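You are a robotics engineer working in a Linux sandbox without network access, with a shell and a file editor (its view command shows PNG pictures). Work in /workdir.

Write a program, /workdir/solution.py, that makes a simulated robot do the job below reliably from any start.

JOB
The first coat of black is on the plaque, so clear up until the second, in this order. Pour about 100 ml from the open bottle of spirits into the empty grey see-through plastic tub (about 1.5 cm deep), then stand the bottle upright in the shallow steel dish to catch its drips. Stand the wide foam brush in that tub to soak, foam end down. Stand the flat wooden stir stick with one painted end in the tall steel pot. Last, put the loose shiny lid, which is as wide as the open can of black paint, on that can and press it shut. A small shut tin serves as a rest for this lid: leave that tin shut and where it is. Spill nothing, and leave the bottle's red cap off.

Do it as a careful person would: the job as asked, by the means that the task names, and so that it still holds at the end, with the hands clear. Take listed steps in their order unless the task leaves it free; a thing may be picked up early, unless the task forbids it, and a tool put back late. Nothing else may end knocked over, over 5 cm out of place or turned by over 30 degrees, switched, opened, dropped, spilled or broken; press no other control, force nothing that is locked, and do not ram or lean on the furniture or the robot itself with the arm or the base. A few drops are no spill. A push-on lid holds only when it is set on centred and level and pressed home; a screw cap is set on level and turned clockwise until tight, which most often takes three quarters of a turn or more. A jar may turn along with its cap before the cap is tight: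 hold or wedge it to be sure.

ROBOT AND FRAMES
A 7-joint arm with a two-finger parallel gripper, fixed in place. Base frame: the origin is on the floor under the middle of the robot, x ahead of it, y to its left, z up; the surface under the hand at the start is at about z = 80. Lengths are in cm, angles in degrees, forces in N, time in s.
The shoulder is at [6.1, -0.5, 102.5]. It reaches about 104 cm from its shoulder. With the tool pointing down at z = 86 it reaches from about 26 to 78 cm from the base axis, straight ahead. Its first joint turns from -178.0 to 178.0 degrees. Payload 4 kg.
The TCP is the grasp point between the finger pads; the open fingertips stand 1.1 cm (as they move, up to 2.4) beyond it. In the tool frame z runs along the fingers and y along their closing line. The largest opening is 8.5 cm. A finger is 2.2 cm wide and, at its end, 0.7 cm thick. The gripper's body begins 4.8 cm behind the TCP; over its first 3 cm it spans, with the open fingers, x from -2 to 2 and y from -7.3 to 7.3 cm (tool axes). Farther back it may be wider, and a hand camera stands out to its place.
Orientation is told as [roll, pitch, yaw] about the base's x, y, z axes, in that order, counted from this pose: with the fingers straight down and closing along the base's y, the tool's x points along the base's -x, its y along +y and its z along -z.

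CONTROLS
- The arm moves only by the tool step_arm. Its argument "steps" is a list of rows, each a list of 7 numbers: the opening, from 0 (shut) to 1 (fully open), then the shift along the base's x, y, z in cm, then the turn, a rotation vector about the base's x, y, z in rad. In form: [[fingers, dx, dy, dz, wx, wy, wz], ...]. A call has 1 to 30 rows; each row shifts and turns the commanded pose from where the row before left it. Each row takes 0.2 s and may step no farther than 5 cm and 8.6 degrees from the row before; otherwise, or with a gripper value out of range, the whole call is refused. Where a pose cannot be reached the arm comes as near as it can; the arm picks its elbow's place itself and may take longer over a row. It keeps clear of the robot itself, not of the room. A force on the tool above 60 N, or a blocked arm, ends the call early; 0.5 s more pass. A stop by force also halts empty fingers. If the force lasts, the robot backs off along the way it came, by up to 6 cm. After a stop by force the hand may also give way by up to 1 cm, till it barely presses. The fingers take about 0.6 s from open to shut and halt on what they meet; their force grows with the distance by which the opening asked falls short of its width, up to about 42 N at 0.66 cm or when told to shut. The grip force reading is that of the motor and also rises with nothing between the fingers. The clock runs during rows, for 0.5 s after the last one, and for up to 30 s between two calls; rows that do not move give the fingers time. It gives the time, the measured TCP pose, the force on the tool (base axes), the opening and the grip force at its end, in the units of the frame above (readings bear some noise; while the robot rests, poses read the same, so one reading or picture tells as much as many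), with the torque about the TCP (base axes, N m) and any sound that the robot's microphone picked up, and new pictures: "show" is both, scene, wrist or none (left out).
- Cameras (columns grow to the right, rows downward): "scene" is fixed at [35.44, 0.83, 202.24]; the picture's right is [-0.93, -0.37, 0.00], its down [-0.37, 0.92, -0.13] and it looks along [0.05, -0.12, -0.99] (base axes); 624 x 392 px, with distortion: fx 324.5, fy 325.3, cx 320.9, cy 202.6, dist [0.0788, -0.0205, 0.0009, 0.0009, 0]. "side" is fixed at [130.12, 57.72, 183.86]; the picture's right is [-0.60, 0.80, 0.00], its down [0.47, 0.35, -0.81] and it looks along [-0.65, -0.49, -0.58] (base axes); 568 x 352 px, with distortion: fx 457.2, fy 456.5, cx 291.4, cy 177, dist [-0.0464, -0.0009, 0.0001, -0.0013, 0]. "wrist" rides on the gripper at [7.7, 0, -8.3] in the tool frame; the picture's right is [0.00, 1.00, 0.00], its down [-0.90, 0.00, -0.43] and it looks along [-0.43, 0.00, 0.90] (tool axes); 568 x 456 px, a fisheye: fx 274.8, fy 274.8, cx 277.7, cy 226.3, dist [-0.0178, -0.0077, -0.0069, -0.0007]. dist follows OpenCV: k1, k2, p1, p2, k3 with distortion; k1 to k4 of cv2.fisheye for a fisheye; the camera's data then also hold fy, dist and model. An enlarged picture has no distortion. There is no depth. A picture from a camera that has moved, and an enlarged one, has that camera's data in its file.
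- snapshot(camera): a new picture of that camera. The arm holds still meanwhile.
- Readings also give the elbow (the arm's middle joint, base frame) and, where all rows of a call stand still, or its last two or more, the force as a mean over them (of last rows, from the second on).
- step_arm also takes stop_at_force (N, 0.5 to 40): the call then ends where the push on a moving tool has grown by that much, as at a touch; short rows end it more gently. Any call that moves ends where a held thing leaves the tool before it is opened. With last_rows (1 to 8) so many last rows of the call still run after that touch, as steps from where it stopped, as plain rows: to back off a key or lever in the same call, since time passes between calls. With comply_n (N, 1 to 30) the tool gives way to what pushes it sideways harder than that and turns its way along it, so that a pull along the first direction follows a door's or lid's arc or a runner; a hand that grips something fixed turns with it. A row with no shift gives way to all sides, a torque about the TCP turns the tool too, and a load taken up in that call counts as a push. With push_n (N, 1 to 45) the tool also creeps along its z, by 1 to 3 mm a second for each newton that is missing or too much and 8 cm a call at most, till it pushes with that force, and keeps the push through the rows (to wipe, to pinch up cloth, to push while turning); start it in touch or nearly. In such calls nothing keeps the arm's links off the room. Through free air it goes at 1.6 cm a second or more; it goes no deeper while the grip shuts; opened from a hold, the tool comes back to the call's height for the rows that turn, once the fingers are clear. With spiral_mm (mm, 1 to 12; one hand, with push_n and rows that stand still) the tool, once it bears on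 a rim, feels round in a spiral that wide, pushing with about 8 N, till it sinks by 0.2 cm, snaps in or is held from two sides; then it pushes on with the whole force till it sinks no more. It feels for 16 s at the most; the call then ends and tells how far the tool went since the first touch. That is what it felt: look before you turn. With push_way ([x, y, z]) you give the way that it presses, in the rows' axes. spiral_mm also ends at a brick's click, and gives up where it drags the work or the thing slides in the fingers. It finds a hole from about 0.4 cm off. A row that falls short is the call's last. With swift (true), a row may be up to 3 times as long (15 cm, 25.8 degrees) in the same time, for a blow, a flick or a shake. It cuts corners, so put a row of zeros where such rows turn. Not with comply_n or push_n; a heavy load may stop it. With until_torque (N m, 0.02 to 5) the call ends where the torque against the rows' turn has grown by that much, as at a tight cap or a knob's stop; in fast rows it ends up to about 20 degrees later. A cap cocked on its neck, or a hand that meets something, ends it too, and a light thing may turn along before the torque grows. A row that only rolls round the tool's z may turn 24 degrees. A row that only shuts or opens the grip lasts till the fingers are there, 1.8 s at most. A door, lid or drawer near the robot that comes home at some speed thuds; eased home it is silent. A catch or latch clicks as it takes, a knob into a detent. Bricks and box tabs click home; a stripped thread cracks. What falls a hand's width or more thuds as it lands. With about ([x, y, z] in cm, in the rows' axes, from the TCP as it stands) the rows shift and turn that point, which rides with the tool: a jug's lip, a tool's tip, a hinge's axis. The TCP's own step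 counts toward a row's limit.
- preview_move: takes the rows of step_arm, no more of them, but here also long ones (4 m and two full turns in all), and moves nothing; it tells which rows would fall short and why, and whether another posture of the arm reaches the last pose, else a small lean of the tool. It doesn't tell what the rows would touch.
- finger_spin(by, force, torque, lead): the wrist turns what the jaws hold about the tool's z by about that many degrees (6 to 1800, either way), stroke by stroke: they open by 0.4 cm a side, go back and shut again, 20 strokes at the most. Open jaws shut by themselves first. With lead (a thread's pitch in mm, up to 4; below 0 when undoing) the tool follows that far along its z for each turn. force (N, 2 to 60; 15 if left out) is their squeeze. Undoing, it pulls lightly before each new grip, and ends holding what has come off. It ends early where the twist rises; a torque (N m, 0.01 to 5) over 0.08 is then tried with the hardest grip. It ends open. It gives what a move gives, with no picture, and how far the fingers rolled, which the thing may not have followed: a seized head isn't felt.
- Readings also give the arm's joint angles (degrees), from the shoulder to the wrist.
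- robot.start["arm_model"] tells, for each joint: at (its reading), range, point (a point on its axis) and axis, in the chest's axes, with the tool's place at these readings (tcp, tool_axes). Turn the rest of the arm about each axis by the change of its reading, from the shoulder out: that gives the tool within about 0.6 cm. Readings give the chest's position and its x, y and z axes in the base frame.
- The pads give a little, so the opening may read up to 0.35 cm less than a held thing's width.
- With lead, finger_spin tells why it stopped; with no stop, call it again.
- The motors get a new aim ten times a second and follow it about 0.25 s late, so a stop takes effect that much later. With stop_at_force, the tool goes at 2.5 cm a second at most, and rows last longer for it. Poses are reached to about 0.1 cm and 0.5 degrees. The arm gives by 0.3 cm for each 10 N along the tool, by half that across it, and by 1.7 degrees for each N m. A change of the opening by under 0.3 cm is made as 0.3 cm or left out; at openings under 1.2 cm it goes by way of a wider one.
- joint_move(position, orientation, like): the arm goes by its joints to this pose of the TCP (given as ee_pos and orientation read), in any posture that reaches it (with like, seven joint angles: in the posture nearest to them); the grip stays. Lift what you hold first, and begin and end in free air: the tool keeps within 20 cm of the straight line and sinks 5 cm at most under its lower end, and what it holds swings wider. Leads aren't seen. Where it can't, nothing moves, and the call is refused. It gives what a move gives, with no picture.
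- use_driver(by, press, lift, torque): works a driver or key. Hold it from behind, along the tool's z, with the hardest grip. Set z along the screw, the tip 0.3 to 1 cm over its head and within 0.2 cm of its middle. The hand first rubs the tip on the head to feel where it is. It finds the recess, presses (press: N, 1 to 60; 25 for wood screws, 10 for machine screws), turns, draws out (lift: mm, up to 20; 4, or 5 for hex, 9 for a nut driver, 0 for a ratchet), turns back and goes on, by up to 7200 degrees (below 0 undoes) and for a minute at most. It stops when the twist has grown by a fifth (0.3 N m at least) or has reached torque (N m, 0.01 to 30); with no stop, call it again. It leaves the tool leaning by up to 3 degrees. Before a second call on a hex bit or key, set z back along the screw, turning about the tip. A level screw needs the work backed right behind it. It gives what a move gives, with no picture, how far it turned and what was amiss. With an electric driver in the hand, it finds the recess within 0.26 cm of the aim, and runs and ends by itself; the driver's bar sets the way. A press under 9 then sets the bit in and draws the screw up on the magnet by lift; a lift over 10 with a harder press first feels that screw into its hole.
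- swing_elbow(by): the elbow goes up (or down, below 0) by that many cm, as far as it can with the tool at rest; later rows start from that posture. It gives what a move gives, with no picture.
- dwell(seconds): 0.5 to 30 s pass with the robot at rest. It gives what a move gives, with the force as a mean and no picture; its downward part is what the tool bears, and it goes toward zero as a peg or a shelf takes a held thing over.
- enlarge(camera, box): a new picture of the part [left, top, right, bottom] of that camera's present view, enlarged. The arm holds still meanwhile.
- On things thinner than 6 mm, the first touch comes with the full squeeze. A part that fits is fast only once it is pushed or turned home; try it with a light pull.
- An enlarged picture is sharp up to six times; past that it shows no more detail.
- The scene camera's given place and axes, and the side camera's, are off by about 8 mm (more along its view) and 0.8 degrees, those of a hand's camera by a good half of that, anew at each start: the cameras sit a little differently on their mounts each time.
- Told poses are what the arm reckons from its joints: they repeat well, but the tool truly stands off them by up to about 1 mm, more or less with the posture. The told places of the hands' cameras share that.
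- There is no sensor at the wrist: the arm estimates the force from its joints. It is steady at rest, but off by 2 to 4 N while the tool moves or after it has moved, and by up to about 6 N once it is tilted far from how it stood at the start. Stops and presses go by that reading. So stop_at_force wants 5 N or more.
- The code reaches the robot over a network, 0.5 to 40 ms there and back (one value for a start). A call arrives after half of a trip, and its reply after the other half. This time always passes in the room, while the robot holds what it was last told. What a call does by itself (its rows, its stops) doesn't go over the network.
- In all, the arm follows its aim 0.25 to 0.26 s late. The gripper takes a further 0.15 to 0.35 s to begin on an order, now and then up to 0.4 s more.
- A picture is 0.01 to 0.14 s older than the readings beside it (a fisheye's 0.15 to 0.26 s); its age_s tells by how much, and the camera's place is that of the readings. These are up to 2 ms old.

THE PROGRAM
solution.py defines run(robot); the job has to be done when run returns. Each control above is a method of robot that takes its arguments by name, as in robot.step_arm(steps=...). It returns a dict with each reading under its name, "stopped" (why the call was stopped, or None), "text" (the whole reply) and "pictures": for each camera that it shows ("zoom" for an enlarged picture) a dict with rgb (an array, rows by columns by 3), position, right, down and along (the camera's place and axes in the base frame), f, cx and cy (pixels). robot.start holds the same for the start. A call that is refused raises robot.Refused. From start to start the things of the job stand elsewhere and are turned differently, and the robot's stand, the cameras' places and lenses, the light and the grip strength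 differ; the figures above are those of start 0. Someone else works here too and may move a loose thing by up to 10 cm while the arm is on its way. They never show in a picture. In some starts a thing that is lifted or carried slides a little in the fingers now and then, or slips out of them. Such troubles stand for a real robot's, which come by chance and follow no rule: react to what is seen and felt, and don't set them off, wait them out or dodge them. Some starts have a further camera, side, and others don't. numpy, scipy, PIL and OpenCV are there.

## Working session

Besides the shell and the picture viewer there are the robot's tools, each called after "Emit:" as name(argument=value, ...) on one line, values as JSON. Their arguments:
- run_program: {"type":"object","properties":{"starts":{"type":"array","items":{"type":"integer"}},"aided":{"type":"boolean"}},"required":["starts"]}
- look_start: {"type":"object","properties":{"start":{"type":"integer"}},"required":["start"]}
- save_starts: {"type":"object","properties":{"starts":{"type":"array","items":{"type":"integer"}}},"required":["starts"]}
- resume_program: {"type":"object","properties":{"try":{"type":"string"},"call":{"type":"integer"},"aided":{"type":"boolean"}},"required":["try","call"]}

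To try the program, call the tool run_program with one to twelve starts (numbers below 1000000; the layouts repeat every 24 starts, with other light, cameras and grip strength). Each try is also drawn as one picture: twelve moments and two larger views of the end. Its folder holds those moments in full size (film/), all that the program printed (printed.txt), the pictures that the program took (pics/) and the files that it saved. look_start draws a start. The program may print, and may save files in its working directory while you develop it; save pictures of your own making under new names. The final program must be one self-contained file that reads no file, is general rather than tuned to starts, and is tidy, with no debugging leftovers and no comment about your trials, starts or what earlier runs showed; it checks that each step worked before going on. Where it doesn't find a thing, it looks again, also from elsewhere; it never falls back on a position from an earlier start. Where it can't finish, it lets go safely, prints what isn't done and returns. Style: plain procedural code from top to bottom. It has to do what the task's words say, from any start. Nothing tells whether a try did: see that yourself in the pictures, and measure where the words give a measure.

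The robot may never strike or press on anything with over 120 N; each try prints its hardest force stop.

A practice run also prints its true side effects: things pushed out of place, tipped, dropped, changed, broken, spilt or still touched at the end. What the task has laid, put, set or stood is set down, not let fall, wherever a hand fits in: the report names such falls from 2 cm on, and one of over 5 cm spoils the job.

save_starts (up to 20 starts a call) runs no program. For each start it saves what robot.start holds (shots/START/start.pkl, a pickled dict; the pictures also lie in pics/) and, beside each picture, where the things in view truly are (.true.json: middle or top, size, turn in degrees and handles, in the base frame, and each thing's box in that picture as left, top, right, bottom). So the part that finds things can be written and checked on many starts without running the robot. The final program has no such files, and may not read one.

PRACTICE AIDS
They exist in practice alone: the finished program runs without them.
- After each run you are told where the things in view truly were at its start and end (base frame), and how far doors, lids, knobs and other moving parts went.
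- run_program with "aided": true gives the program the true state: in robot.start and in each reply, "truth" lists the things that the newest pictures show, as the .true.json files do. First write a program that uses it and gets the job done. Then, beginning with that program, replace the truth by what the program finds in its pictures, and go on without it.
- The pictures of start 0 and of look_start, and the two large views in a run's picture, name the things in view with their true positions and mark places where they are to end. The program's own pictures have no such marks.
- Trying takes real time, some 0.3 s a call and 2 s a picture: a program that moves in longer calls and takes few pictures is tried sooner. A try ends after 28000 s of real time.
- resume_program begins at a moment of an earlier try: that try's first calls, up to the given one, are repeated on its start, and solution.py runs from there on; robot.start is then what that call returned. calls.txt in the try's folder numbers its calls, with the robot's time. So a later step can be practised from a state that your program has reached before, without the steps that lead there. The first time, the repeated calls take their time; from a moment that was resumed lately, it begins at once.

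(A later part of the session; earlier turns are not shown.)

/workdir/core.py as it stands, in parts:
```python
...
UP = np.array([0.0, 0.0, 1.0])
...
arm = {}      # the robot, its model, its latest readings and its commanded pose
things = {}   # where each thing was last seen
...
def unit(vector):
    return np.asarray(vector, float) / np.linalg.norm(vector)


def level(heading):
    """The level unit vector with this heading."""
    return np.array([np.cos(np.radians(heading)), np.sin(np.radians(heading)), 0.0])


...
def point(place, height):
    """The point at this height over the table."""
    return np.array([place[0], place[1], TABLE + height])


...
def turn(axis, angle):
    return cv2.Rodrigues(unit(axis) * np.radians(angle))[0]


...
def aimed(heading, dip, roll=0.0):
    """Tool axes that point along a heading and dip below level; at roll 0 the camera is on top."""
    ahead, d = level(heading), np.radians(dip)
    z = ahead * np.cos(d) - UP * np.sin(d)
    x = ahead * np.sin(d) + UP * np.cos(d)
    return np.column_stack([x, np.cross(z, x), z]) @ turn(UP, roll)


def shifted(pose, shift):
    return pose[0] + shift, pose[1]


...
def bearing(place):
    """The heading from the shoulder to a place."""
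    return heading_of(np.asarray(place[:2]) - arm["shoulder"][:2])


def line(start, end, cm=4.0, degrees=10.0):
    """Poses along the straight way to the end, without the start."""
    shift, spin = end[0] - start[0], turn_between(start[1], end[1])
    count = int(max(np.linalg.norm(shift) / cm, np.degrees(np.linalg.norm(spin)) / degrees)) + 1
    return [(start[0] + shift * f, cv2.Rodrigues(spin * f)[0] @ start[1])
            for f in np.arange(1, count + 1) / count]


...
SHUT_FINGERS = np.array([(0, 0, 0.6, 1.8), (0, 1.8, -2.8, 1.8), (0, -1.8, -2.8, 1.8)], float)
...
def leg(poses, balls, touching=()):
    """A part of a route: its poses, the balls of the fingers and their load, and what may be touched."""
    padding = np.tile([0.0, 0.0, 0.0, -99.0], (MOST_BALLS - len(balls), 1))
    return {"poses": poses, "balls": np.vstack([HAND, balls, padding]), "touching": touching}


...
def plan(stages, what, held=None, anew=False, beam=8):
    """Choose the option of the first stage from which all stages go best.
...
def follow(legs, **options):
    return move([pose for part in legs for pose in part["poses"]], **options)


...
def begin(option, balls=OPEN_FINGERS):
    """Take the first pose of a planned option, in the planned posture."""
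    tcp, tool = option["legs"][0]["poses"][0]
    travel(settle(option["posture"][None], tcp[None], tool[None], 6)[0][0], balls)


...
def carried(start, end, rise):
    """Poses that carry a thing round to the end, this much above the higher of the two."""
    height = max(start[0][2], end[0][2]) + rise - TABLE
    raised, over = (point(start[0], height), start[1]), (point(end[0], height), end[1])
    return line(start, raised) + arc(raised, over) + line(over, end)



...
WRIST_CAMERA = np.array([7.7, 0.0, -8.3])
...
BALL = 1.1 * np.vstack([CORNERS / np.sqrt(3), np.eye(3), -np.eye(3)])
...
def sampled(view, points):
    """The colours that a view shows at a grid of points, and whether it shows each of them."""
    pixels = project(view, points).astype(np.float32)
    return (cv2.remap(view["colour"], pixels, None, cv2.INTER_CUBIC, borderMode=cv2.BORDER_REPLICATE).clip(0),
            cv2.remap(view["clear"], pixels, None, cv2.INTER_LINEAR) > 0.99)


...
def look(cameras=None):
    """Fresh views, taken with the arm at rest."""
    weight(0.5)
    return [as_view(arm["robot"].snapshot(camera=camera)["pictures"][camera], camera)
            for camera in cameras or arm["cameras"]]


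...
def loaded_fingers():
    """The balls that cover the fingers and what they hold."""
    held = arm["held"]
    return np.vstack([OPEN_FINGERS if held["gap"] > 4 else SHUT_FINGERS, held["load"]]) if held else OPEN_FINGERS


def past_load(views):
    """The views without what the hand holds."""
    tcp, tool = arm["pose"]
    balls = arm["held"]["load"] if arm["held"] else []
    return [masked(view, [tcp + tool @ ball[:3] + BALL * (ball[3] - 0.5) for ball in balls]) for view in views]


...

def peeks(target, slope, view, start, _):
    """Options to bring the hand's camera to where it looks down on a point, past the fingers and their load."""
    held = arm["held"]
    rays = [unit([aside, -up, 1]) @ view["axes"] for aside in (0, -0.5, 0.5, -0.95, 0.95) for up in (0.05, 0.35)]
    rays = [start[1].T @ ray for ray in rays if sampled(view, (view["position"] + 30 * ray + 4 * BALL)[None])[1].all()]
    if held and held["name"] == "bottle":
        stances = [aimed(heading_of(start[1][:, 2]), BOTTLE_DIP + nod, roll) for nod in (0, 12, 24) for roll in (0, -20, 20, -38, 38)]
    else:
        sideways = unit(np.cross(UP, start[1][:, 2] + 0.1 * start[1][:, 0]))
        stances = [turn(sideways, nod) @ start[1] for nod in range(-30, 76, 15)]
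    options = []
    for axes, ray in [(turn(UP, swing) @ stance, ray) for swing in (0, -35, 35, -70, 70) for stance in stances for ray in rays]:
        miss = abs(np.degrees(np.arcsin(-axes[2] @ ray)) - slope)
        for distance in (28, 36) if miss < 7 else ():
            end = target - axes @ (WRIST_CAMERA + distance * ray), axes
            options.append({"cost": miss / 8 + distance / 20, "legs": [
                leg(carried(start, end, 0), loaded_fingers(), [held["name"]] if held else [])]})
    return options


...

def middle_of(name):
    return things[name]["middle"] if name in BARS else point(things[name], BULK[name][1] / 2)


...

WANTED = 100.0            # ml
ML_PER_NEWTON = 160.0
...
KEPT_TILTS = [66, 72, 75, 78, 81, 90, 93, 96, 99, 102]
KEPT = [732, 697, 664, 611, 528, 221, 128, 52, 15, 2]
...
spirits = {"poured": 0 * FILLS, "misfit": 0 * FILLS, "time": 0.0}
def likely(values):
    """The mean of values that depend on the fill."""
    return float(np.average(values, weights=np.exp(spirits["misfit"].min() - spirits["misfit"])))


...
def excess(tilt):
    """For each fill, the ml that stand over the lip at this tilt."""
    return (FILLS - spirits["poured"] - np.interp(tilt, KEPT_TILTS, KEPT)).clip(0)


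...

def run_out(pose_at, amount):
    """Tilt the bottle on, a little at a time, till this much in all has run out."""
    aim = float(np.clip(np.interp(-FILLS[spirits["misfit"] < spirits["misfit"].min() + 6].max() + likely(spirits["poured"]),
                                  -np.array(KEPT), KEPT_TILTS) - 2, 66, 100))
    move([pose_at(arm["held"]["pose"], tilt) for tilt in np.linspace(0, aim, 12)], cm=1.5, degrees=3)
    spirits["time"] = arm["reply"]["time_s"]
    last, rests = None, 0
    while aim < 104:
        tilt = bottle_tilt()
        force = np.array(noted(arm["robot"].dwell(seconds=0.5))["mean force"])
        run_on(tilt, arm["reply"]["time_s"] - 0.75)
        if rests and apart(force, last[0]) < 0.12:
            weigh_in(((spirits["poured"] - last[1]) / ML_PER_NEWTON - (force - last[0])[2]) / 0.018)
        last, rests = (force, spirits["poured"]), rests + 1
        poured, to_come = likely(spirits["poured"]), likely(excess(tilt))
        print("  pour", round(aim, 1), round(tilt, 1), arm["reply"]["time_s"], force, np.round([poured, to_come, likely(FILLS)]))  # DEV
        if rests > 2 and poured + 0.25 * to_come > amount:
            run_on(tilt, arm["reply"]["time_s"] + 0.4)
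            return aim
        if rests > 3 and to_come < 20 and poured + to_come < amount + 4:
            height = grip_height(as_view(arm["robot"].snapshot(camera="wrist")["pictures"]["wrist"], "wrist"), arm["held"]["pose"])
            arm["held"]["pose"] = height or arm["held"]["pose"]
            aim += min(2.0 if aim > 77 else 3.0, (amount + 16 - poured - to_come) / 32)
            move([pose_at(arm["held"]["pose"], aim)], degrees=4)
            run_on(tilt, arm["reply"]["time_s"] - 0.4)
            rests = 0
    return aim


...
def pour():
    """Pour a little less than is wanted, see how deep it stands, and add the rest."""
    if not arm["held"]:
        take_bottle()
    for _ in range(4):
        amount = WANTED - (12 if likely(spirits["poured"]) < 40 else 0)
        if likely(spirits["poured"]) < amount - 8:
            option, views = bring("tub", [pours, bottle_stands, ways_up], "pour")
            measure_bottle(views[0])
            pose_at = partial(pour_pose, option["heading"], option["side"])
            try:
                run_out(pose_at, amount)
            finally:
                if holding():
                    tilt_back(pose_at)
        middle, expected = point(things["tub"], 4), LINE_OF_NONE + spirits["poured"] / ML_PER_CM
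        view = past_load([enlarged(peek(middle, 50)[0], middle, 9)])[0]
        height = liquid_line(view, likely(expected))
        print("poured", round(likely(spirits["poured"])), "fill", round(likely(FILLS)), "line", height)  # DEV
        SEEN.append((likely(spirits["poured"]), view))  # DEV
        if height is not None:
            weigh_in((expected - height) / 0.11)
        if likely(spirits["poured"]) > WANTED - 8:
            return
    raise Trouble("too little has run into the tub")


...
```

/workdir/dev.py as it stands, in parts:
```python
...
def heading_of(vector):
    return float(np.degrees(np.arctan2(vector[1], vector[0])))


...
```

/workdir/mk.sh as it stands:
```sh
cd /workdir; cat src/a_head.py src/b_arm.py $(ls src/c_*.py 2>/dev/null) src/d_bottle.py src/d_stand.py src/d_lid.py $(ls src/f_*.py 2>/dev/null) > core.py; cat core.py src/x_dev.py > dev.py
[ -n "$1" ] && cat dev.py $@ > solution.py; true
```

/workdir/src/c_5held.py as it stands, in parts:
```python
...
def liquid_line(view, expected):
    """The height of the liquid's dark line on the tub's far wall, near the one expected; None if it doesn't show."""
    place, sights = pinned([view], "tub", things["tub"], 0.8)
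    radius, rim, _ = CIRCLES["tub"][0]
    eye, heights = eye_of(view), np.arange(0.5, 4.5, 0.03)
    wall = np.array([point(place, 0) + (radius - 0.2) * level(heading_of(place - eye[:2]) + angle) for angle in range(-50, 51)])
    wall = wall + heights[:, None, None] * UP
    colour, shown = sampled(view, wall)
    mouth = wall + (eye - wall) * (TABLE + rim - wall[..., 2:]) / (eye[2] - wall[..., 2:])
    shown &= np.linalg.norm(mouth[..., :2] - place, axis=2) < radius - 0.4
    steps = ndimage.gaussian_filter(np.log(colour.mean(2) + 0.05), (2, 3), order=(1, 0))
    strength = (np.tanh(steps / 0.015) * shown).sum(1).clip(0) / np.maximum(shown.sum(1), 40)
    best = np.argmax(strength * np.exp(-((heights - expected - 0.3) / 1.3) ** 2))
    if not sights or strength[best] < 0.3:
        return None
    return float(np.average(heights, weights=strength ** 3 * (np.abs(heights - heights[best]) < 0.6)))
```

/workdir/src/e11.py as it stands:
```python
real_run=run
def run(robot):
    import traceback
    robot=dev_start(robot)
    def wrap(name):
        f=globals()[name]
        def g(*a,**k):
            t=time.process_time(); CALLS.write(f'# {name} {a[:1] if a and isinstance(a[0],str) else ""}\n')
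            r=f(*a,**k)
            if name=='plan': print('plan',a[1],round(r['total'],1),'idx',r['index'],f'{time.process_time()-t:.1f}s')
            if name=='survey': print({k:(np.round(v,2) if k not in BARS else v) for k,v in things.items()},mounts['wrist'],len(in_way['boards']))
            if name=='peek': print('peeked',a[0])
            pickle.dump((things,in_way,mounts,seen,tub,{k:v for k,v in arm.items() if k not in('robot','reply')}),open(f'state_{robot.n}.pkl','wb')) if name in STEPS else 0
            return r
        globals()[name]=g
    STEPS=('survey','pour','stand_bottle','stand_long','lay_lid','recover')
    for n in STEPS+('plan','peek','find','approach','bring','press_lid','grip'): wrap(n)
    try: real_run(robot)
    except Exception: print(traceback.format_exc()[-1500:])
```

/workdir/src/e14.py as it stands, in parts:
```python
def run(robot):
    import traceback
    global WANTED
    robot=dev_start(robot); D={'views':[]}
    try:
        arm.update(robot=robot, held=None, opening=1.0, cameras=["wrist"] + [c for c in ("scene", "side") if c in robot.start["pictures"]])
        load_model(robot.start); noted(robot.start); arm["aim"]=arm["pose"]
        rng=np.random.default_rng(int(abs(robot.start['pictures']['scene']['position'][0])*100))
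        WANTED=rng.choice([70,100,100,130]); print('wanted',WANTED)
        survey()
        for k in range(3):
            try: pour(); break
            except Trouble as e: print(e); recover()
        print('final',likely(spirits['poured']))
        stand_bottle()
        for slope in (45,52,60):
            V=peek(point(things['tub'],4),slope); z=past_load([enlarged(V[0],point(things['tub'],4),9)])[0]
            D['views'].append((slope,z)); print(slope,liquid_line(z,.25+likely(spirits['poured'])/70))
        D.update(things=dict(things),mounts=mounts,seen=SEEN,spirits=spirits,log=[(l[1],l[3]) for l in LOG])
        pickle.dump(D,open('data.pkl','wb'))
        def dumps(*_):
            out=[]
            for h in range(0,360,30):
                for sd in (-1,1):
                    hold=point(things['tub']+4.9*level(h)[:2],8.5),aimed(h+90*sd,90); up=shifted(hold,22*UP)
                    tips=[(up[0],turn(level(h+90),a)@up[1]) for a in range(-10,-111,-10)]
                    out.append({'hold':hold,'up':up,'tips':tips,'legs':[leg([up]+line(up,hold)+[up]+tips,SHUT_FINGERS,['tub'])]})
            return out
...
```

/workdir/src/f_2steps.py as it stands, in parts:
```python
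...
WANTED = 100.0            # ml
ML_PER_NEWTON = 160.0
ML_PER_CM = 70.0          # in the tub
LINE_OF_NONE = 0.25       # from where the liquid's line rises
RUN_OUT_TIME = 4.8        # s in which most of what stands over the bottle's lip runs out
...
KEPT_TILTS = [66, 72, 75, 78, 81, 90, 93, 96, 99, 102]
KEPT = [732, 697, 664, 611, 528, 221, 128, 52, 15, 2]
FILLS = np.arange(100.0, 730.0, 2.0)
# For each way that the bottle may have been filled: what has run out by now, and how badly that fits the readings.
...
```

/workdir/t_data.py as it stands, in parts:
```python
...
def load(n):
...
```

```bash
cd /workdir && ls runs | tail -20; for d in runs/021* runs/022*; do echo $d; grep -v "^  pour\|^plan\|^  hold\|peeked" $d/out.txt | cut -c1-200 | tail -12; done
```

```text
018_start75
019_start48
019_start50
019_start51
019_start52
020_start52
020_start53
020_start54
020_start55
020_start56
020_start57
020_start58
020_start59
021_start59
022_start24
022_start59
022_start60
022_start61
022_start62
022_start63
runs/021_start59
side 117.3 0.32 [ -0.03   0.27 -11.7 ] 12.6 7.04 [ 0.03 -0.05  0.06]
side 121.3 0.3 [  0.07   0.2  -11.67] 12.1 7.04 [ 0.06 -0.08  0.13]
side 125.3 0.31 [  0.08   0.18 -11.66] 11.8 7.04 [ 0.09 -0.07  0.03]
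side 129.2 0.32 [  0.02   0.26 -11.72] 13.2 7.04 [ 0.08 -0.05  0.08]
side 133.2 0.32 [ -0.03   0.26 -11.71] 13.0 7.04 [ 0.1  -0.15  0.06]
side 137.1 0.32 [  0.02   0.27 -11.72] 13.3 7.04 [ 0.15 -0.06  0.06]
side 141.1 0.32 [ -0.03   0.27 -11.71] 12.8 7.04 [ 0.13 -0.09  0.1 ]
side 144.9 0.31 [  0.02   0.26 -11.73] 13.4 7.04 [ 0.07 -0.09  0.08]
updown 147.3 0.35 [  0.01   0.27 -11.71] 13.0 7.04 [ 0.09 -0.06  0.14]
updown 149.6 0.32 [  0.03   0.27 -11.72] 13.1 7.04 [ 0.13 -0.09  0.15]
updown 151.9 0.34 [  0.02   0.19 -11.65] 11.5 7.04 [ 0.11 -0.1   0.11]
updown 154.2 0.32 [  0.02   0.27 -11.72] 13.2 7.04 [ 0.06 -0.06  0.1 ]
runs/022_start24
wanted 100
poured 89 fill 345 line 1.5052928016162443
poured 115 fill 344 line 1.850957071195392
final 113.82369949739652
bottle stands 1.4517030403752487 [-0.29  0.18]
45 1.9190433020230926
52 1.8785354426789083
60 1.9993913965424495
runs/022_start59
final 63.43393062232686
bottle stands 1.4914756991394886 [-0.   -0.08]
Traceback (most recent call last):
  File "solution.py", line 1890, in run
    V=peek(point(things['tub'],4),slope); z=past_load([enlarged(V[0],point(things['tub'],4),9)])[0]
  File "solution.py", line 1333, in peek
    follow(plan([partial(peeks, target, slope, view)], "look from nearby")["legs"], cm=2.5, degrees=5)
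           ~~~~^^^^^^^^^^^^^^^^^^^^^^^^^^^^^^^^^^^^^^^^^^^^^^^^^^^^^^^^^^^
  File "solution.py", line 278, in plan
    raise Trouble(f"no clear way to {what}")
<run_path>.Trouble: no clear way to look from nearby

runs/022_start60
final 68.2442230685316
bottle stands 1.6192724206120968 [ 0.09 -0.38]
45 1.1737830013550787
52 1.185224196018214
60 1.458545362969473
Traceback (most recent call last):
  File "solution.py", line 1902, in run
    o=plan([dumps],'dump',anew=True); set_fingers(3); begin(o); move([o['hold']],cm=2); set_fingers(0); move([o['up']],cm=2); move(o['tips'],degrees=4); weight(8)
  File "solution.py", line 278, in plan
    raise Trouble(f"no clear way to {what}")
<run_path>.Trouble: no clear way to dump

runs/022_start61
final 101.3321413230746
bottle stands 1.4626225602037417 [ 0.07 -0.  ]
Traceback (most recent call last):
  File "solution.py", line 1890, in run
    V=peek(point(things['tub'],4),slope); z=past_load([enlarged(V[0],point(things['tub'],4),9)])[0]
  File "solution.py", line 1333, in peek
    follow(plan([partial(peeks, target, slope, view)], "look from nearby")["legs"], cm=2.5, degrees=5)
           ~~~~^^^^^^^^^^^^^^^^^^^^^^^^^^^^^^^^^^^^^^^^^^^^^^^^^^^^^^^^^^^
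  File "solution.py", line 278, in plan
    raise Trouble(f"no clear way to {what}")
<run_path>.Trouble: no clear way to look from nearby

runs/022_start62
final 72.31148041325324
bottle stands 1.3558825118025757 [ 0.12 -0.16]
Traceback (most recent call last):
  File "solution.py", line 1890, in run
    V=peek(point(things['tub'],4),slope); z=past_load([enlarged(V[0],point(things['tub'],4),9)])[0]
  File "solution.py", line 1333, in peek
    follow(plan([partial(peeks, target, slope, view)], "look from nearby")["legs"], cm=2.5, degrees=5)
           ~~~~^^^^^^^^^^^^^^^^^^^^^^^^^^^^^^^^^^^^^^^^^^^^^^^^^^^^^^^^^^^
  File "solution.py", line 278, in plan
    raise Trouble(f"no clear way to {what}")
<run_path>.Trouble: no clear way to look from nearby

runs/022_start63
final 98.36219885925813
bottle stands 1.4149445964919136 [ 0.54 -0.3 ]
Traceback (most recent call last):
  File "solution.py", line 1890, in run
    V=peek(point(things['tub'],4),slope); z=past_load([enlarged(V[0],point(things['tub'],4),9)])[0]
  File "solution.py", line 1333, in peek
    follow(plan([partial(peeks, target, slope, view)], "look from nearby")["legs"], cm=2.5, degrees=5)
           ~~~~^^^^^^^^^^^^^^^^^^^^^^^^^^^^^^^^^^^^^^^^^^^^^^^^^^^^^^^^^^^
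  File "solution.py", line 278, in plan
    raise Trouble(f"no clear way to {what}")
<run_path>.Trouble: no clear way to look from nearby
```

```bash
cd /workdir && for d in runs/022*; do echo $d; grep "^poured\|^wanted\|^final\|^[456][025] " $d/out.txt | cut -c1-100; done; grep "^  pour" runs/022_start61/out.txt | head -90 | cut -c1-90
```

```text
runs/022_start24
wanted 100
poured 89 fill 345 line 1.5052928016162443
poured 115 fill 344 line 1.850957071195392
final 113.82369949739652
45 1.9190433020230926
52 1.8785354426789083
60 1.9993913965424495
runs/022_start59
wanted 70
poured 63 fill 304 line 1.1662184473369803
final 63.43393062232686
runs/022_start60
wanted 70
poured 62 fill 390 line 1.1206816927188976
poured 70 fill 389 line 1.200915424411914
final 68.2442230685316
45 1.1737830013550787
52 1.185224196018214
60 1.458545362969473
runs/022_start61
wanted 100
poured 90 fill 359 line None
poured 101 fill 359 line None
final 101.3321413230746
runs/022_start62
wanted 70
poured 63 fill 340 line 1.351823701442272
final 72.31148041325324
runs/022_start63
wanted 100
poured 88 fill 290 line 1.457109384938041
poured 100 fill 287 line 1.631819557778196
final 98.36219885925813
  pour 66.0 66.3 97.9 [-1.03 -1.59 -3.38] [  0.   0. 414.]
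  pour 66.0 66.4 98.9 [-1.01 -1.59 -3.44] [  0.   0. 414.]
  pour 66.0 66.3 99.9 [-0.99 -1.58 -3.44] [  0.   0. 414.]
  pour 66.0 66.3 100.9 [-0.99 -1.59 -3.43] [  0.   0. 414.]
  pour 69.0 69.1 102.9 [-0.48 -1.62 -3.89] [  0.   0. 414.]
  pour 69.0 69.3 103.9 [-0.1  -1.55 -3.91] [  0.   0. 414.]
  pour 69.0 69.3 104.9 [-0.1  -1.54 -3.92] [  0.   0. 412.]
  pour 69.0 69.3 106.0 [-0.1  -1.54 -3.92] [  0.   0. 411.]
  pour 72.0 72.3 108.1 [-0.72 -1.8  -4.17] [  0.   1. 411.]
  pour 72.0 72.3 109.1 [-0.71 -1.82 -4.14] [  1.   1. 431.]
  pour 72.0 72.3 110.2 [-0.71 -1.81 -4.14] [  1.   1. 421.]
  pour 72.0 72.3 111.2 [-0.72 -1.82 -4.15] [  0.   0. 412.]
  pour 75.0 75.4 113.2 [-1.5  -1.45 -4.74] [  1.   3. 412.]
  pour 75.0 75.4 114.2 [-1.52 -1.44 -4.72] [  1.   2. 420.]
  pour 75.0 75.4 115.2 [-1.54 -1.43 -4.73] [  0.   1. 394.]
  pour 75.0 75.4 116.2 [-1.53 -1.42 -4.72] [  1.   0. 395.]
  pour 78.0 78.3 118.2 [ 0.28 -1.71 -4.06] [  1.   5. 395.]
  pour 78.0 78.2 119.2 [ 0.28 -1.69 -4.05] [  1.   1. 372.]
  pour 78.0 78.2 120.2 [ 0.26 -1.7  -4.05] [  0.   0. 365.]
  pour 78.0 78.2 121.3 [ 0.29 -1.71 -4.05] [  0.   0. 363.]
  pour 80.0 80.2 123.3 [ 0.04 -0.98 -5.52] [  1.   4. 363.]
  pour 80.0 80.2 124.3 [ 0.06 -0.96 -5.51] [  1.   1. 344.]
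  pour 80.0 80.2 125.3 [ 0.06 -0.97 -5.5 ] [  1.   1. 344.]
  pour 80.0 80.2 126.3 [ 0.04 -0.98 -5.5 ] [  0.   0. 340.]
  pour 82.0 82.0 128.3 [-0.16 -0.97 -5.78] [  2.   6. 340.]
  pour 82.0 82.0 129.3 [-0.17 -0.98 -5.79] [  0.   0. 305.]
  pour 82.0 82.0 130.3 [-0.2  -1.   -5.78] [  0.   0. 305.]
  pour 82.0 82.0 131.3 [-0.2  -0.97 -5.78] [  0.   0. 303.]
  pour 84.0 84.3 133.3 [-0.42 -0.55 -5.34] [  2.   9. 303.]
  pour 84.0 84.3 134.3 [-0.42 -0.54 -5.35] [  0.   1. 266.]
  pour 84.0 84.3 135.3 [-0.42 -0.52 -5.34] [  0.   0. 266.]
  pour 84.0 84.3 136.3 [-0.42 -0.52 -5.34] [  0.   0. 265.]
  pour 86.0 86.1 138.3 [-1.05 -1.17 -5.17] [  1.   8. 265.]
  pour 86.0 86.1 139.4 [-1.06 -1.15 -5.17] [  0.   1. 237.]
  pour 86.0 86.1 140.4 [-1.06 -1.15 -5.16] [  0.   1. 237.]
  pour 86.0 86.1 141.4 [-1.05 -1.13 -5.17] [  0.   0. 234.]
  pour 88.0 88.1 143.4 [-0.28 -1.18 -3.61] [  2.  11. 234.]
  pour 88.0 88.1 144.4 [-0.29 -1.16 -3.53] [ 20.  42. 343.]
  pour 88.0 88.1 145.4 [-0.31 -1.14 -3.46] [ 33.  39. 357.]
  pour 88.0 88.1 146.4 [-0.31 -1.14 -3.41] [ 41.  32. 358.]
  pour 88.0 88.1 147.4 [-0.33 -1.13 -3.37] [ 48.  26. 359.]
  pour 88.0 88.1 148.5 [-0.35 -1.14 -3.36] [ 51.  20. 357.]
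  pour 88.0 88.1 149.5 [-0.36 -1.12 -3.32] [ 56.  17. 358.]
  pour 89.0 89.3 151.4 [ 0.3  -0.7  -2.99] [ 67.  46. 358.]
  pour 89.0 89.3 152.4 [ 0.3  -0.69 -2.93] [ 76.  37. 359.]
  pour 89.0 89.3 153.5 [ 0.31 -0.67 -2.88] [ 83.  30. 359.]
  pour 85.4 85.6 178.3 [-1.55 -0.82 -3.58] [ 90.   0. 359.]
  pour 85.4 85.6 179.3 [-1.56 -0.81 -3.58] [ 90.   0. 359.]
  pour 85.4 85.5 180.3 [-1.56 -0.81 -3.58] [ 90.   0. 359.]
  pour 85.4 85.6 181.3 [-1.54 -0.82 -3.6 ] [ 90.   0. 359.]
  pour 86.2 86.6 183.3 [-1.55 -1.4  -4.06] [ 90.   0. 359.]
  pour 86.2 86.6 184.3 [-1.56 -1.37 -4.06] [ 90.   0. 359.]
  pour 86.2 86.6 185.3 [-1.58 -1.37 -4.06] [ 90.   0. 359.]
  pour 86.2 86.6 186.3 [-1.58 -1.36 -4.07] [ 90.   0. 359.]
  pour 87.0 87.3 188.3 [-1.9  -1.88 -3.89] [ 90.   0. 359.]
  pour 87.0 87.3 189.3 [-1.89 -1.91 -3.88] [ 90.   0. 359.]
  pour 87.0 87.3 190.3 [-1.88 -1.92 -3.85] [ 90.   0. 359.]
  pour 87.0 87.3 191.4 [-1.88 -1.92 -3.84] [ 90.   0. 359.]
  pour 87.9 88.1 193.3 [-0.31 -1.7  -5.19] [ 90.   0. 359.]
  pour 87.9 88.1 194.3 [-0.31 -1.69 -5.2 ] [ 90.   0. 359.]
  pour 87.9 88.1 195.3 [-0.3  -1.68 -5.2 ] [ 90.   0. 359.]
  pour 87.9 88.1 196.3 [-0.31 -1.66 -5.2 ] [ 90.   0. 359.]
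  pour 88.7 89.1 198.3 [-0.04 -0.6  -5.1 ] [ 92.  16. 359.]
  pour 88.7 89.1 199.3 [-0.05 -0.59 -5.08] [ 95.  13. 359.]
  pour 88.7 89.1 200.3 [-0.05 -0.57 -5.08] [ 97.  11. 358.]
  pour 88.7 89.1 201.3 [-0.07 -0.55 -5.03] [ 99.   9. 359.]
```

```bash
cd /workdir && python - <<'EOF'
import re
p='src/f_1look.py'; s=open(p).read()
a=s.index('def peeks('); b=s.index('def middle_of')
s=s[:a]+'''def kept_level():
    """Whether the hand holds a thing that it must not tip."""
    return bool(arm["held"]) and arm["held"]["name"] in ("bottle", "lid")


def peeks(target, slope, view, start, _):
    """Options to bring the hand's camera to where it looks down on a point, past the fingers and their load."""
    rays = [unit([aside, -up, 1]) @ view["axes"] for aside in (0, -0.5, 0.5, -0.95, 0.95) for up in (0.05, 0.35)]
    rays = [start[1].T @ ray for ray in rays if sampled(view, (view["position"] + 30 * ray + 4 * BALL)[None])[1].all()]
    if kept_level():
        stances = [turn(np.cross(UP, start[1][:, 2]), nod) @ start[1] @ turn(UP, roll)
                   for nod in (0, 12, 24) for roll in (0, -20, 20, -38, 38)]
    else:
        stances = [aimed(bearing(target), dip) for dip in range(10, 91, 10)]
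    options = []
    for axes, ray in [(turn(UP, swing) @ stance, ray) for swing in (0, -35, 35, -70, 70) for stance in stances for ray in rays]:
        miss = abs(np.degrees(np.arcsin(-axes[2] @ ray)) - slope)
        for distance in (28, 36, 46) if miss < 7 else ():
            end = target - axes @ (WRIST_CAMERA + distance * ray), axes
            options.append({"cost": miss / 8 + distance / 15, "legs": [
                leg(carried(start, end, 0) if kept_level() else [end], loaded_fingers(), held_names())]})
    return options


def peek(target, slope=58):
    """Move to where the hand's camera sees a point well, and give fresh views."""
    view = past_load(look(["wrist"]))[0]
    option = plan([partial(peeks, target, slope, view)], "look from nearby", anew=not kept_level())
    if kept_level():
        follow(option["legs"], cm=2.5, degrees=5)
    else:
        begin(option, loaded_fingers())
    return look()


'''+s[b:]
s=s.replace('''def past_load(views):''','''def held_names():
    return [arm["held"]["name"]] if arm["held"] else []


def past_load(views):''')
open(p,'w').write(s)

p='src/f_2steps.py'; s=open(p).read()
s=s.replace("-np.array(KEPT), KEPT_TILTS) - 2, 66, 100))","-np.array(KEPT), KEPT_TILTS), 75, 100))")
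s=s.replace("if rests > 2 and poured + 0.25 * to_come > amount:","if (rests > 2 or last[2] > 40) and poured + 0.25 * to_come > amount:")
s=s.replace("last, rests = (force, spirits[\"poured\"]), rests + 1\n        poured, to_come = likely(spirits[\"poured\"]), likely(excess(tilt))",
"before, poured, to_come = poured, likely(spirits[\"poured\"]), likely(excess(tilt))\n        last, rests = (force, spirits[\"poured\"]), rests + 1")
s=s.replace("last[2] > 40","before > 40").replace("last, rests = None, 0\n","last, rests, poured = None, 0, 0.0\n")
s=s.replace('''    """Pour a little less than is wanted, see how deep it stands, and add the rest."""''','''    """Pour by the weight that the bottle loses, see how deep it stands, and add what is missing."""''')
s=s.replace('''        amount = WANTED - (12 if likely(spirits["poured"]) < 40 else 0)
        if likely(spirits["poured"]) < amount - 8:''','''        if likely(spirits["poured"]) < ENOUGH:''')
s=s.replace("run_out(pose_at, amount)\n            finally","run_out(pose_at, WANTED)\n            finally")
s=s.replace('if likely(spirits["poured"]) > WANTED - 8:','if likely(spirits["poured"]) > ENOUGH:')
s=s.replace("WANTED = 100.0            # ml","WANTED, ENOUGH = 102.0, 90.0   # ml")
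open(p,'w').write(s)

p='src/e11.py'; s=open(p).read(); s=s.replace('seen,tub,','seen,spirits,'); open(p,'w').write(s)
p='src/e14.py'; s=open(p).read()
s=s.replace("        rng=np.random.default_rng(int(abs(robot.start['pictures']['scene']['position'][0])*100))\n        WANTED=rng.choice([70,100,100,130]); print('wanted',WANTED)\n","")
s=s.replace("for slope in (45,52,60):","for slope in (50,):")
s=s.replace("""hold=point(things['tub']+4.9*level(h)[:2],8.5),aimed(h+90*sd,90); up=shifted(hold,22*UP)
                    tips=[(up[0],turn(level(h+90),a)@up[1]) for a in range(-10,-111,-10)]
                    out.append({'hold':hold,'up':up,'tips':tips,'legs':[leg([up]+line(up,hold)+[up]+tips,SHUT_FINGERS,['tub'])]})""",
"""for hh in (25,40):
                      for ax in (0,90,180,270):
                        hold=point(things['tub']+4.9*level(h)[:2],8.5),aimed(h+90*sd,90); up=shifted(hold,hh*UP)
                        tips=[(up[0],turn(level(h+ax),a)@up[1]) for a in range(-10,-111,-10)]
                        out.append({'hold':hold,'up':up,'tips':tips,'legs':[leg([up]+line(up,hold)+line(hold,up)+tips,SHUT_FINGERS,['tub'])]})""")
open(p,'w').write(s)
EOF
sh mk.sh src/e14.py && python -c "import solution" && sed -n '/^def run_out/,/^def stand_bottle/p' core.py
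```

```text
def run_out(pose_at, amount):
    """Tilt the bottle on, a little at a time, till this much in all has run out."""
    aim = float(np.clip(np.interp(-FILLS[spirits["misfit"] < spirits["misfit"].min() + 6].max() + likely(spirits["poured"]),
                                  -np.array(KEPT), KEPT_TILTS), 75, 100))
    move([pose_at(arm["held"]["pose"], tilt) for tilt in np.linspace(0, aim, 12)], cm=1.5, degrees=3)
    spirits["time"] = arm["reply"]["time_s"]
    last, rests, poured = None, 0, 0.0
    while aim < 104:
        tilt = bottle_tilt()
        force = np.array(noted(arm["robot"].dwell(seconds=0.5))["mean force"])
        run_on(tilt, arm["reply"]["time_s"] - 0.75)
        if rests and apart(force, last[0]) < 0.12:
            weigh_in(((spirits["poured"] - last[1]) / ML_PER_NEWTON - (force - last[0])[2]) / 0.018)
        before, poured, to_come = poured, likely(spirits["poured"]), likely(excess(tilt))
        last, rests = (force, spirits["poured"]), rests + 1
        print("  pour", round(aim, 1), round(tilt, 1), arm["reply"]["time_s"], force, np.round([poured, to_come, likely(FILLS)]))  # DEV
        if (rests > 2 or before > 40) and poured + 0.25 * to_come > amount:
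            run_on(tilt, arm["reply"]["time_s"] + 0.4)
            return aim
        if rests > 3 and to_come < 20 and poured + to_come < amount + 4:
            height = grip_height(as_view(arm["robot"].snapshot(camera="wrist")["pictures"]["wrist"], "wrist"), arm["held"]["pose"])
            arm["held"]["pose"] = height or arm["held"]["pose"]
            aim += min(2.0 if aim > 77 else 3.0, (amount + 16 - poured - to_come) / 32)
            move([pose_at(arm["held"]["pose"], aim)], degrees=4)
            run_on(tilt, arm["reply"]["time_s"] - 0.4)
            rests = 0
    return aim


def tilt_back(pose_at):
    move([pose_at(arm["held"]["pose"], tilt) for tilt in np.linspace(bottle_tilt() - 6, 0, 10)], cm=2.0, degrees=6)


def pour():
    """Pour by the weight that the bottle loses, see how deep it stands, and add what is missing."""
    if not arm["held"]:
        take_bottle()
    for _ in range(4):
        if likely(spirits["poured"]) < ENOUGH:
            option, views = bring("tub", [pours, bottle_stands, ways_up], "pour")
            measure_bottle(views[0])
            pose_at = partial(pour_pose, option["heading"], option["side"])
            try:
                run_out(pose_at, WANTED)
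            finally:
                if holding():
                    tilt_back(pose_at)
        middle, expected = point(things["tub"], 4), LINE_OF_NONE + spirits["poured"] / ML_PER_CM
        view = past_load([enlarged(peek(middle, 50)[0], middle, 9)])[0]
        height = liquid_line(view, likely(expected))
        print("poured", round(likely(spirits["poured"])), "fill", round(likely(FILLS)), "line", height)  # DEV
        SEEN.append((likely(spirits["poured"]), view))  # DEV
        if height is not None:
            weigh_in((expected - height) / 0.11)
        if likely(spirits["poured"]) > ENOUGH:
            return
    raise Trouble("too little has run into the tub")


def stand_bottle():
```

```bash
cd /workdir && python - <<'EOF'
p='src/f_1look.py'; s=open(p).read()
s=s.replace('''        stances = [turn(np.cross(UP, start[1][:, 2]), nod) @ start[1] @ turn(UP, roll)
                   for nod in (0, 12, 24) for roll in (0, -20, 20, -38, 38)]''','''        heading, taken = heading_of(start[1][:, 2]), arm["held"]["taken"][1]
        upright = turn(UP, heading - heading_of(taken[:, 2])) @ taken
        stances = [turn(level(heading + 90), nod) @ upright @ turn(UP, roll)
                   for nod in (0, 12, 24) for roll in (0, -20, 20, -38, 38)]''')
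open(p,'w').write(s)
EOF
sh mk.sh src/e14.py && python -c "import solution"
```

```text
(no output)
```

Emit:
run_program(starts=[60,61,64,65,66,67], aided=true)

```text
start 60: the program ran to its end; ended at 174 s after 135 calls; force stops 0; side effects: none; picture: runs/023_start60/film.png
truly, at the start (base frame, cm): spirits bottle middle [61.4, -10.9, 92.1], turned -81.0 degrees; rinsing tub middle [61.7, -39.1, 84.7], turned 134.0 degrees; dish top [32.9, -15.3, 80.4], turned -63.0 degrees; wide foam brush middle [25.9, -51.0, 80.8], turned -174.0 degrees; stir stick middle [46.0, -29.8, 80.2], turned 64.0 degrees; brush pot middle [2.3, -61.1, 85.2], turned -85.0 degrees; black enamel can middle [60.1, -62.9, 85.4], turned -88.0 degrees; black enamel can lid middle [23.3, -37.5, 87.9], turned -135.0 degrees; small enamel tin middle [23.3, -37.5, 83.5], turned -135.0 degrees; wide foam brush head middle [17.6, -51.9, 81.1]
truly, at the end (base frame, cm): spirits bottle middle [32.9, -15.3, 92.5], turned -120.0 degrees; rinsing tub middle [61.7, -39.1, 84.7], turned 134.0 degrees; dish top [32.9, -15.3, 80.4], turned -63.0 degrees; wide foam brush middle [25.9, -51.0, 80.8], turned -174.0 degrees; stir stick middle [46.0, -29.8, 80.2], turned 64.0 degrees; brush pot middle [2.3, -61.1, 85.2], turned -85.0 degrees; black enamel can middle [60.1, -62.9, 85.4], turned -88.0 degrees; steel parts dish middle [32.9, -15.3, 82.0], turned -63.0 degrees; lid middle [70.7, -7.1, 81.1], turned -135.0 degrees; black enamel can lid middle [23.3, -37.5, 87.9], turned -135.0 degrees; small enamel tin middle [23.3, -37.5, 83.5], turned -135.0 degrees; dust rag middle [87.3, -33.1, 80.3], its own corners [[86.2, -14.0, 80.3], [68.9, -33.4, 80.4], [88.2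, -51.2, 80.3], [105.6, -31.8, 80.4]], 100% lying open

start 61: the program ran to its end; ended at 184 s after 141 calls; force stops 0; side effects: none; picture: runs/023_start61/film.png
truly, at the start (base frame, cm): spirits bottle middle [70.4, -11.9, 92.1], turned 44.0 degrees; rinsing tub middle [62.0, -36.7, 84.7], turned -90.0 degrees; dish top [50.1, 0.4, 80.4], turned -83.0 degrees; wide foam brush middle [42.0, -50.4, 80.8], turned -121.0 degrees; stir stick middle [48.8, -23.3, 80.2], turned -135.0 degrees; brush pot middle [16.4, -50.2, 85.2], turned 25.0 degrees; black enamel can middle [56.1, -59.0, 85.4], turned -138.0 degrees; black enamel can lid middle [26.9, -33.9, 87.9], turned -135.0 degrees; small enamel tin middle [26.9, -33.9, 83.5], turned -135.0 degrees
truly, at the end (base frame, cm): spirits bottle middle [50.0, 0.6, 92.5], turned -44.0 degrees; rinsing tub middle [62.0, -36.7, 84.7], turned -90.0 degrees; wide foam brush middle [42.0, -50.4, 80.8], turned -121.0 degrees; stir stick middle [48.8, -23.3, 80.2], turned -135.0 degrees; brush pot middle [16.4, -50.2, 85.2], turned 25.0 degrees; black enamel can middle [56.1, -59.0, 85.4], turned -138.0 degrees; black enamel can lid middle [26.9, -33.9, 87.9], turned -135.0 degrees; small enamel tin middle [26.9, -33.9, 83.5], turned -135.0 degrees; steel parts dish middle [50.1, 0.4, 82.0], turned -83.0 degrees; wide foam brush head middle [37.8, -57.5, 81.1]; lid middle [74.2, -3.5, 81.1], turned -135.0 degrees
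truly, parts that move: turntable tray turns from 0 (shut) to 360 (open) degrees: -0 at the start, -0 to -0 on the way, -0 at the end

start 64: the program ran to its end; ended at 221 s after 149 calls; force stops 0; side effects: rinse jar tipped; spilled 96 ml or g; rinse jar was pushed out of place; rinse jar is still touched; something was spilt; picture: runs/023_start64/film.png
truly, at the start (base frame, cm): spirits bottle middle [72.6, -6.0, 92.1], turned 36.0 degrees; rinsing tub middle [59.8, -30.7, 84.7], turned -107.0 degrees; dish top [44.9, -9.8, 80.4], turned 63.0 degrees; wide foam brush middle [47.4, -42.4, 80.8], turned 125.0 degrees; stir stick middle [52.3, -19.8, 80.2], turned -135.0 degrees; brush pot middle [2.6, -38.4, 85.2], turned 179.0 degrees; black enamel can middle [63.9, -60.8, 85.4], turned -27.0 degrees; black enamel can lid middle [30.4, -30.4, 87.9], turned -135.0 degrees; small enamel tin middle [30.4, -30.4, 83.5], turned -135.0 degrees; wide foam brush head middle [42.7, -35.5, 81.1]
truly, at the end (base frame, cm): spirits bottle middle [44.9, -9.9, 92.5], turned -3.0 degrees; rinsing tub middle [61.5, -27.6, 114.8], turned 28.0 degrees; wide foam brush middle [47.4, -42.4, 80.8], turned 125.0 degrees; stir stick middle [52.3, -19.8, 80.2], turned -135.0 degrees; brush pot middle [2.6, -38.4, 85.2], turned 179.0 degrees; black enamel can middle [63.9, -60.8, 85.4], turned -27.0 degrees; wide foam brush head middle [42.7, -35.5, 81.1]; black enamel can lid middle [30.4, -30.4, 87.9], turned -135.0 degrees; steel parts dish middle [44.9, -9.8, 82.0], turned 63.0 degrees; small enamel tin middle [30.4, -30.4, 83.5], turned -135.0 degrees

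start 65: the program ran to its end; ended at 219 s after 150 calls; force stops 0; side effects: rinse jar tipped; spilled 86 ml or g; rinse jar was pushed out of place; rinse jar is still touched; something was spilt; picture: runs/023_start65/film.png
truly, at the start (base frame, cm): spirits bottle middle [68.7, -18.2, 92.1], turned -60.0 degrees; rinsing tub middle [51.6, -35.1, 84.7], turned -23.0 degrees; dish top [54.9, -1.6, 80.4], turned 131.0 degrees; wide foam brush middle [44.7, -54.4, 80.8], turned -169.0 degrees; stir stick middle [45.3, -26.9, 80.2], turned -135.0 degrees; brush pot middle [0.8, -38.7, 85.2], turned -46.0 degrees; black enamel can middle [63.4, -63.8, 85.4], turned -146.0 degrees; steel parts dish middle [54.9, -1.6, 82.0], turned 131.0 degrees
truly, at the end (base frame, cm): spirits bottle middle [54.8, -1.6, 92.5], turned -62.0 degrees; rinsing tub middle [54.6, -33.2, 114.8], turned -75.0 degrees; dish top [54.9, -1.6, 80.4], turned 131.0 degrees; wide foam brush middle [44.7, -54.4, 80.8], turned -169.0 degrees; stir stick middle [45.3, -26.9, 80.2], turned -135.0 degrees; brush pot middle [0.8, -38.7, 85.2], turned -46.0 degrees; black enamel can middle [63.4, -63.8, 85.4], turned -146.0 degrees; black enamel can lid middle [23.3, -37.5, 87.9], turned -135.0 degrees; small enamel tin middle [23.3, -37.5, 83.5], turned -135.0 degrees; wide foam brush head middle [36.5, -55.9, 81.1]; steel parts dish middle [54.9, -1.6, 82.0], turned 131.0 degrees
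truly, parts that move: desk fan vanes turns from 0 (shut) to 180 (open) degrees: 0 at the start, 0 to 0 on the way, 0 at the end; desk fan speed dial turns from 0 (shut) to 120 (open) degrees: 0 at the start, 0 to 0 on the way, 0 at the end

start 66: the program ran to its end; ended at 221 s after 147 calls; force stops 0; side effects: rinse jar tipped; spilled 90 ml or g; rinse jar was pushed out of place; rinse jar is still touched; something was spilt; picture: runs/023_start66/film.png
truly, at the start (base frame, cm): spirits bottle middle [47.7, 35.7, 92.1], turned -12.0 degrees; rinsing tub middle [55.0, 1.8, 84.7], turned 178.0 degrees; dish top [26.6, 13.1, 80.4], turned 22.0 degrees; wide foam brush middle [53.7, -24.9, 80.8], turned -114.0 degrees; stir stick middle [46.0, 13.0, 80.2], turned -90.0 degrees; brush pot middle [25.4, -27.0, 85.2], turned -156.0 degrees; black enamel can middle [72.3, -10.6, 85.4], turned 168.0 degrees; steel parts dish middle [26.6, 13.1, 82.0], turned 22.0 degrees; black enamel can lid middle [38.0, -10.0, 87.9], turned -90.0 degrees; small enamel tin middle [38.0, -10.0, 83.5], turned -90.0 degrees
truly, at the end (base frame, cm): spirits bottle middle [26.6, 13.2, 92.5], turned -34.0 degrees; rinsing tub middle [60.0, -6.9, 110.5], turned -138.0 degrees; wide foam brush middle [53.7, -24.9, 80.8], turned -114.0 degrees; stir stick middle [46.0, 13.0, 80.2], turned -90.0 degrees; brush pot middle [25.4, -27.0, 85.2], turned -156.0 degrees; black enamel can middle [72.3, -10.6, 85.4], turned 168.0 degrees; black enamel can lid middle [38.0, -10.0, 87.9], turned -90.0 degrees; small enamel tin middle [38.0, -10.0, 83.5], turned -90.0 degrees; wide foam brush head middle [50.3, -32.5, 81.1]

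start 67: the program ran to its end; ended at 279 s after 195 calls; force stops 0; side effects: rinse jar tipped; spilled 112 ml or g; rinse jar was pushed out of place; rinse jar is still touched; something was spilt; picture: runs/023_start67/film.png
truly, at the start (base frame, cm): spirits bottle middle [62.2, -21.8, 92.1], turned -142.0 degrees; rinsing tub middle [44.1, -33.6, 84.7], turned 14.0 degrees; dish top [52.8, 4.6, 80.4], turned -110.0 degrees; wide foam brush middle [22.3, -47.6, 80.8], turned -81.0 degrees; stir stick middle [45.3, -19.8, 80.2], turned -135.0 degrees; brush pot middle [1.5, -43.1, 85.2], turned 149.0 degrees; black enamel can middle [64.2, -57.4, 85.4], turned -160.0 degrees; steel parts dish middle [52.8, 4.6, 82.0], turned -110.0 degrees; black enamel can lid middle [23.3, -30.4, 87.9], turned -135.0 degrees
truly, at the end (base frame, cm): spirits bottle middle [52.8, 4.6, 92.5], turned -129.0 degrees; rinsing tub middle [39.0, -42.4, 110.3], turned -50.0 degrees; dish top [52.8, 4.6, 80.4], turned -110.0 degrees; wide foam brush middle [22.3, -47.6, 80.8], turned -81.0 degrees; stir stick middle [45.3, -19.8, 80.2], turned -135.0 degrees; brush pot middle [1.5, -43.1, 85.2], turned 149.0 degrees; black enamel can middle [64.2, -57.4, 85.4], turned -160.0 degrees; black enamel can lid middle [23.3, -30.4, 87.9], turned -135.0 degrees; small enamel tin middle [23.3, -30.4, 83.5], turned -135.0 degrees; wide foam brush head middle [23.6, -55.9, 81.1]
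truly, parts that move: desk fan speed dial turns from 0 (shut) to 120 (open) degrees: 0 at the start, 0 to 0 on the way, 0 at the end
```

```bash
cd /workdir && for d in runs/023*; do echo $d; grep "^poured\|^wanted\|^final\|^[456][025] \|Trouble\|slid" $d/out.txt | cut -c1-100; done
```

```text
runs/023_start60
poured 102 fill 397 line 1.5692745495458753
final 96.0680907073573
50 1.531272561024008
    raise Trouble(f"no clear way to {what}")
<run_path>.Trouble: no clear way to dump
runs/023_start61
poured 103 fill 369 line None
final 102.6486167033894
50 1.7383347364809225
    raise Trouble(f"no clear way to {what}")
<run_path>.Trouble: no clear way to dump
runs/023_start64
poured 102 fill 385 line 1.785402658554108
final 105.57363446182315
50 1.8304479456462406
runs/023_start65
poured 102 fill 345 line 1.8672284730015414
final 109.06981395619542
50 1.619367259076149
runs/023_start66
poured 103 fill 361 line 1.656085808377848
final 99.82364559680458
50 1.7525481918177268
runs/023_start67
the bottle slid in the fingers as it was lifted
poured 101 fill 247 line 2.0380847890995373
final 117.69833689961682
50 2.016904461870818
```

```bash
cd /workdir && python - <<'EOF'
p='src/f_2steps.py'; s=open(p).read()
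s=s.replace("ML_PER_NEWTON = 160.0","ML_PER_NEWTON = 149.0").replace("ML_PER_CM = 70.0 ","ML_PER_CM = 72.0 ").replace("LINE_OF_NONE = 0.25 ","LINE_OF_NONE = 0.45 ")
s=s.replace("KEPT = [732, 697, 664, 611, 528, 221, 128, 52, 15, 2]","KEPT = [680, 648, 618, 568, 491, 206, 119, 48, 14, 2]").replace("np.arange(100.0, 730.0, 2.0)","np.arange(100.0, 680.0, 2.0)")
open(p,'w').write(s)
p='src/c_5held.py'; s=open(p).read()
s=s.replace("heights - expected - 0.3","heights - expected - 0.15")
open(p,'w').write(s)
EOF
sh mk.sh src/e11.py && python -c "import solution"; grep "^  pour" runs/023_start67/out.txt | tail -22 | cut -c1-90; grep "hold" runs/023_start67/out.txt
```

```text
  pour 84.0 84.0 174.4 [-0.35 -3.59 -0.39] [  0.   0. 269.]
  pour 86.0 86.1 176.4 [-2.19 -4.07 -1.24] [  2.   9. 269.]
  pour 86.0 86.0 177.4 [-2.2  -4.05 -1.26] [  0.   1. 235.]
  pour 86.0 86.0 178.4 [-2.18 -4.06 -1.22] [  1.   2. 246.]
  pour 86.0 86.0 179.5 [-2.2  -4.04 -1.22] [  1.   1. 240.]
  pour 88.0 88.1 181.5 [-0.06 -5.03 -1.44] [  3.  13. 240.]
  pour 88.0 88.1 182.5 [-0.05 -5.03 -1.49] [  0.   1. 201.]
  pour 88.0 88.1 183.5 [-0.05 -5.03 -1.5 ] [  0.   0. 197.]
  pour 88.0 88.1 184.6 [-0.05 -5.02 -1.51] [  0.   0. 196.]
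  pour 90.0 90.0 186.6 [-0.71 -4.66 -1.33] [  2.  12. 196.]
  pour 90.0 90.0 187.6 [-0.71 -4.68 -1.28] [ 12.  27. 251.]
  pour 90.0 90.0 188.6 [-0.72 -4.68 -1.26] [ 15.  19. 247.]
  pour 90.0 90.0 189.6 [-0.73 -4.68 -1.27] [ 10.   8. 216.]
  pour 92.0 91.8 191.6 [-1.11 -2.8  -1.31] [ 18.  40. 216.]
  pour 92.0 91.8 192.6 [-1.09 -2.81 -1.24] [ 37.  46. 248.]
  pour 92.0 91.8 193.7 [-1.08 -2.82 -1.21] [ 41.  35. 241.]
  pour 92.0 91.8 194.7 [-1.06 -2.84 -1.18] [ 46.  28. 239.]
  pour 92.0 91.8 195.7 [-1.07 -2.84 -1.13] [ 55.  24. 243.]
  pour 92.0 91.8 196.8 [-1.06 -2.85 -1.08] [ 62.  19. 247.]
  pour 93.1 93.3 198.8 [-2.49 -3.18 -1.24] [ 75.  51. 247.]
  pour 93.1 93.3 199.8 [-2.63 -3.34 -1.13] [ 85.  42. 247.]
  pour 93.1 93.3 200.8 [-2.62 -3.32 -1.07] [ 94.  34. 247.]
  hold 0.23 [-0.39 -0.07 11.56  2.41]
  hold 0.48 [-0.02 -0.07  8.44  1.66]
  hold 0.45 [-0.03 -0.09  8.44  1.53]
  hold 0.36 [-0.04 -0.11  8.44  1.56]
  hold 0.35 [-0.04 -0.11  8.43  1.54]
  hold 0.35 [-0.03 -0.11  8.44  1.57]
  hold 0.33 [-0.03 -0.11  8.43  1.58]
  hold 0.33 [-0.03 -0.12  8.43  1.68]
  hold 0.34 [-0.03 -0.12  8.44  1.63]
  hold 0.33 [-0.03 -0.13  8.43  1.62]
  hold 0.34 [-0.02 -0.11  8.43  1.7 ]
  hold 0.33 [-0.03 -0.11  8.45  1.62]
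  hold 0.44 [-0.36 -0.1   9.    3.71]
```

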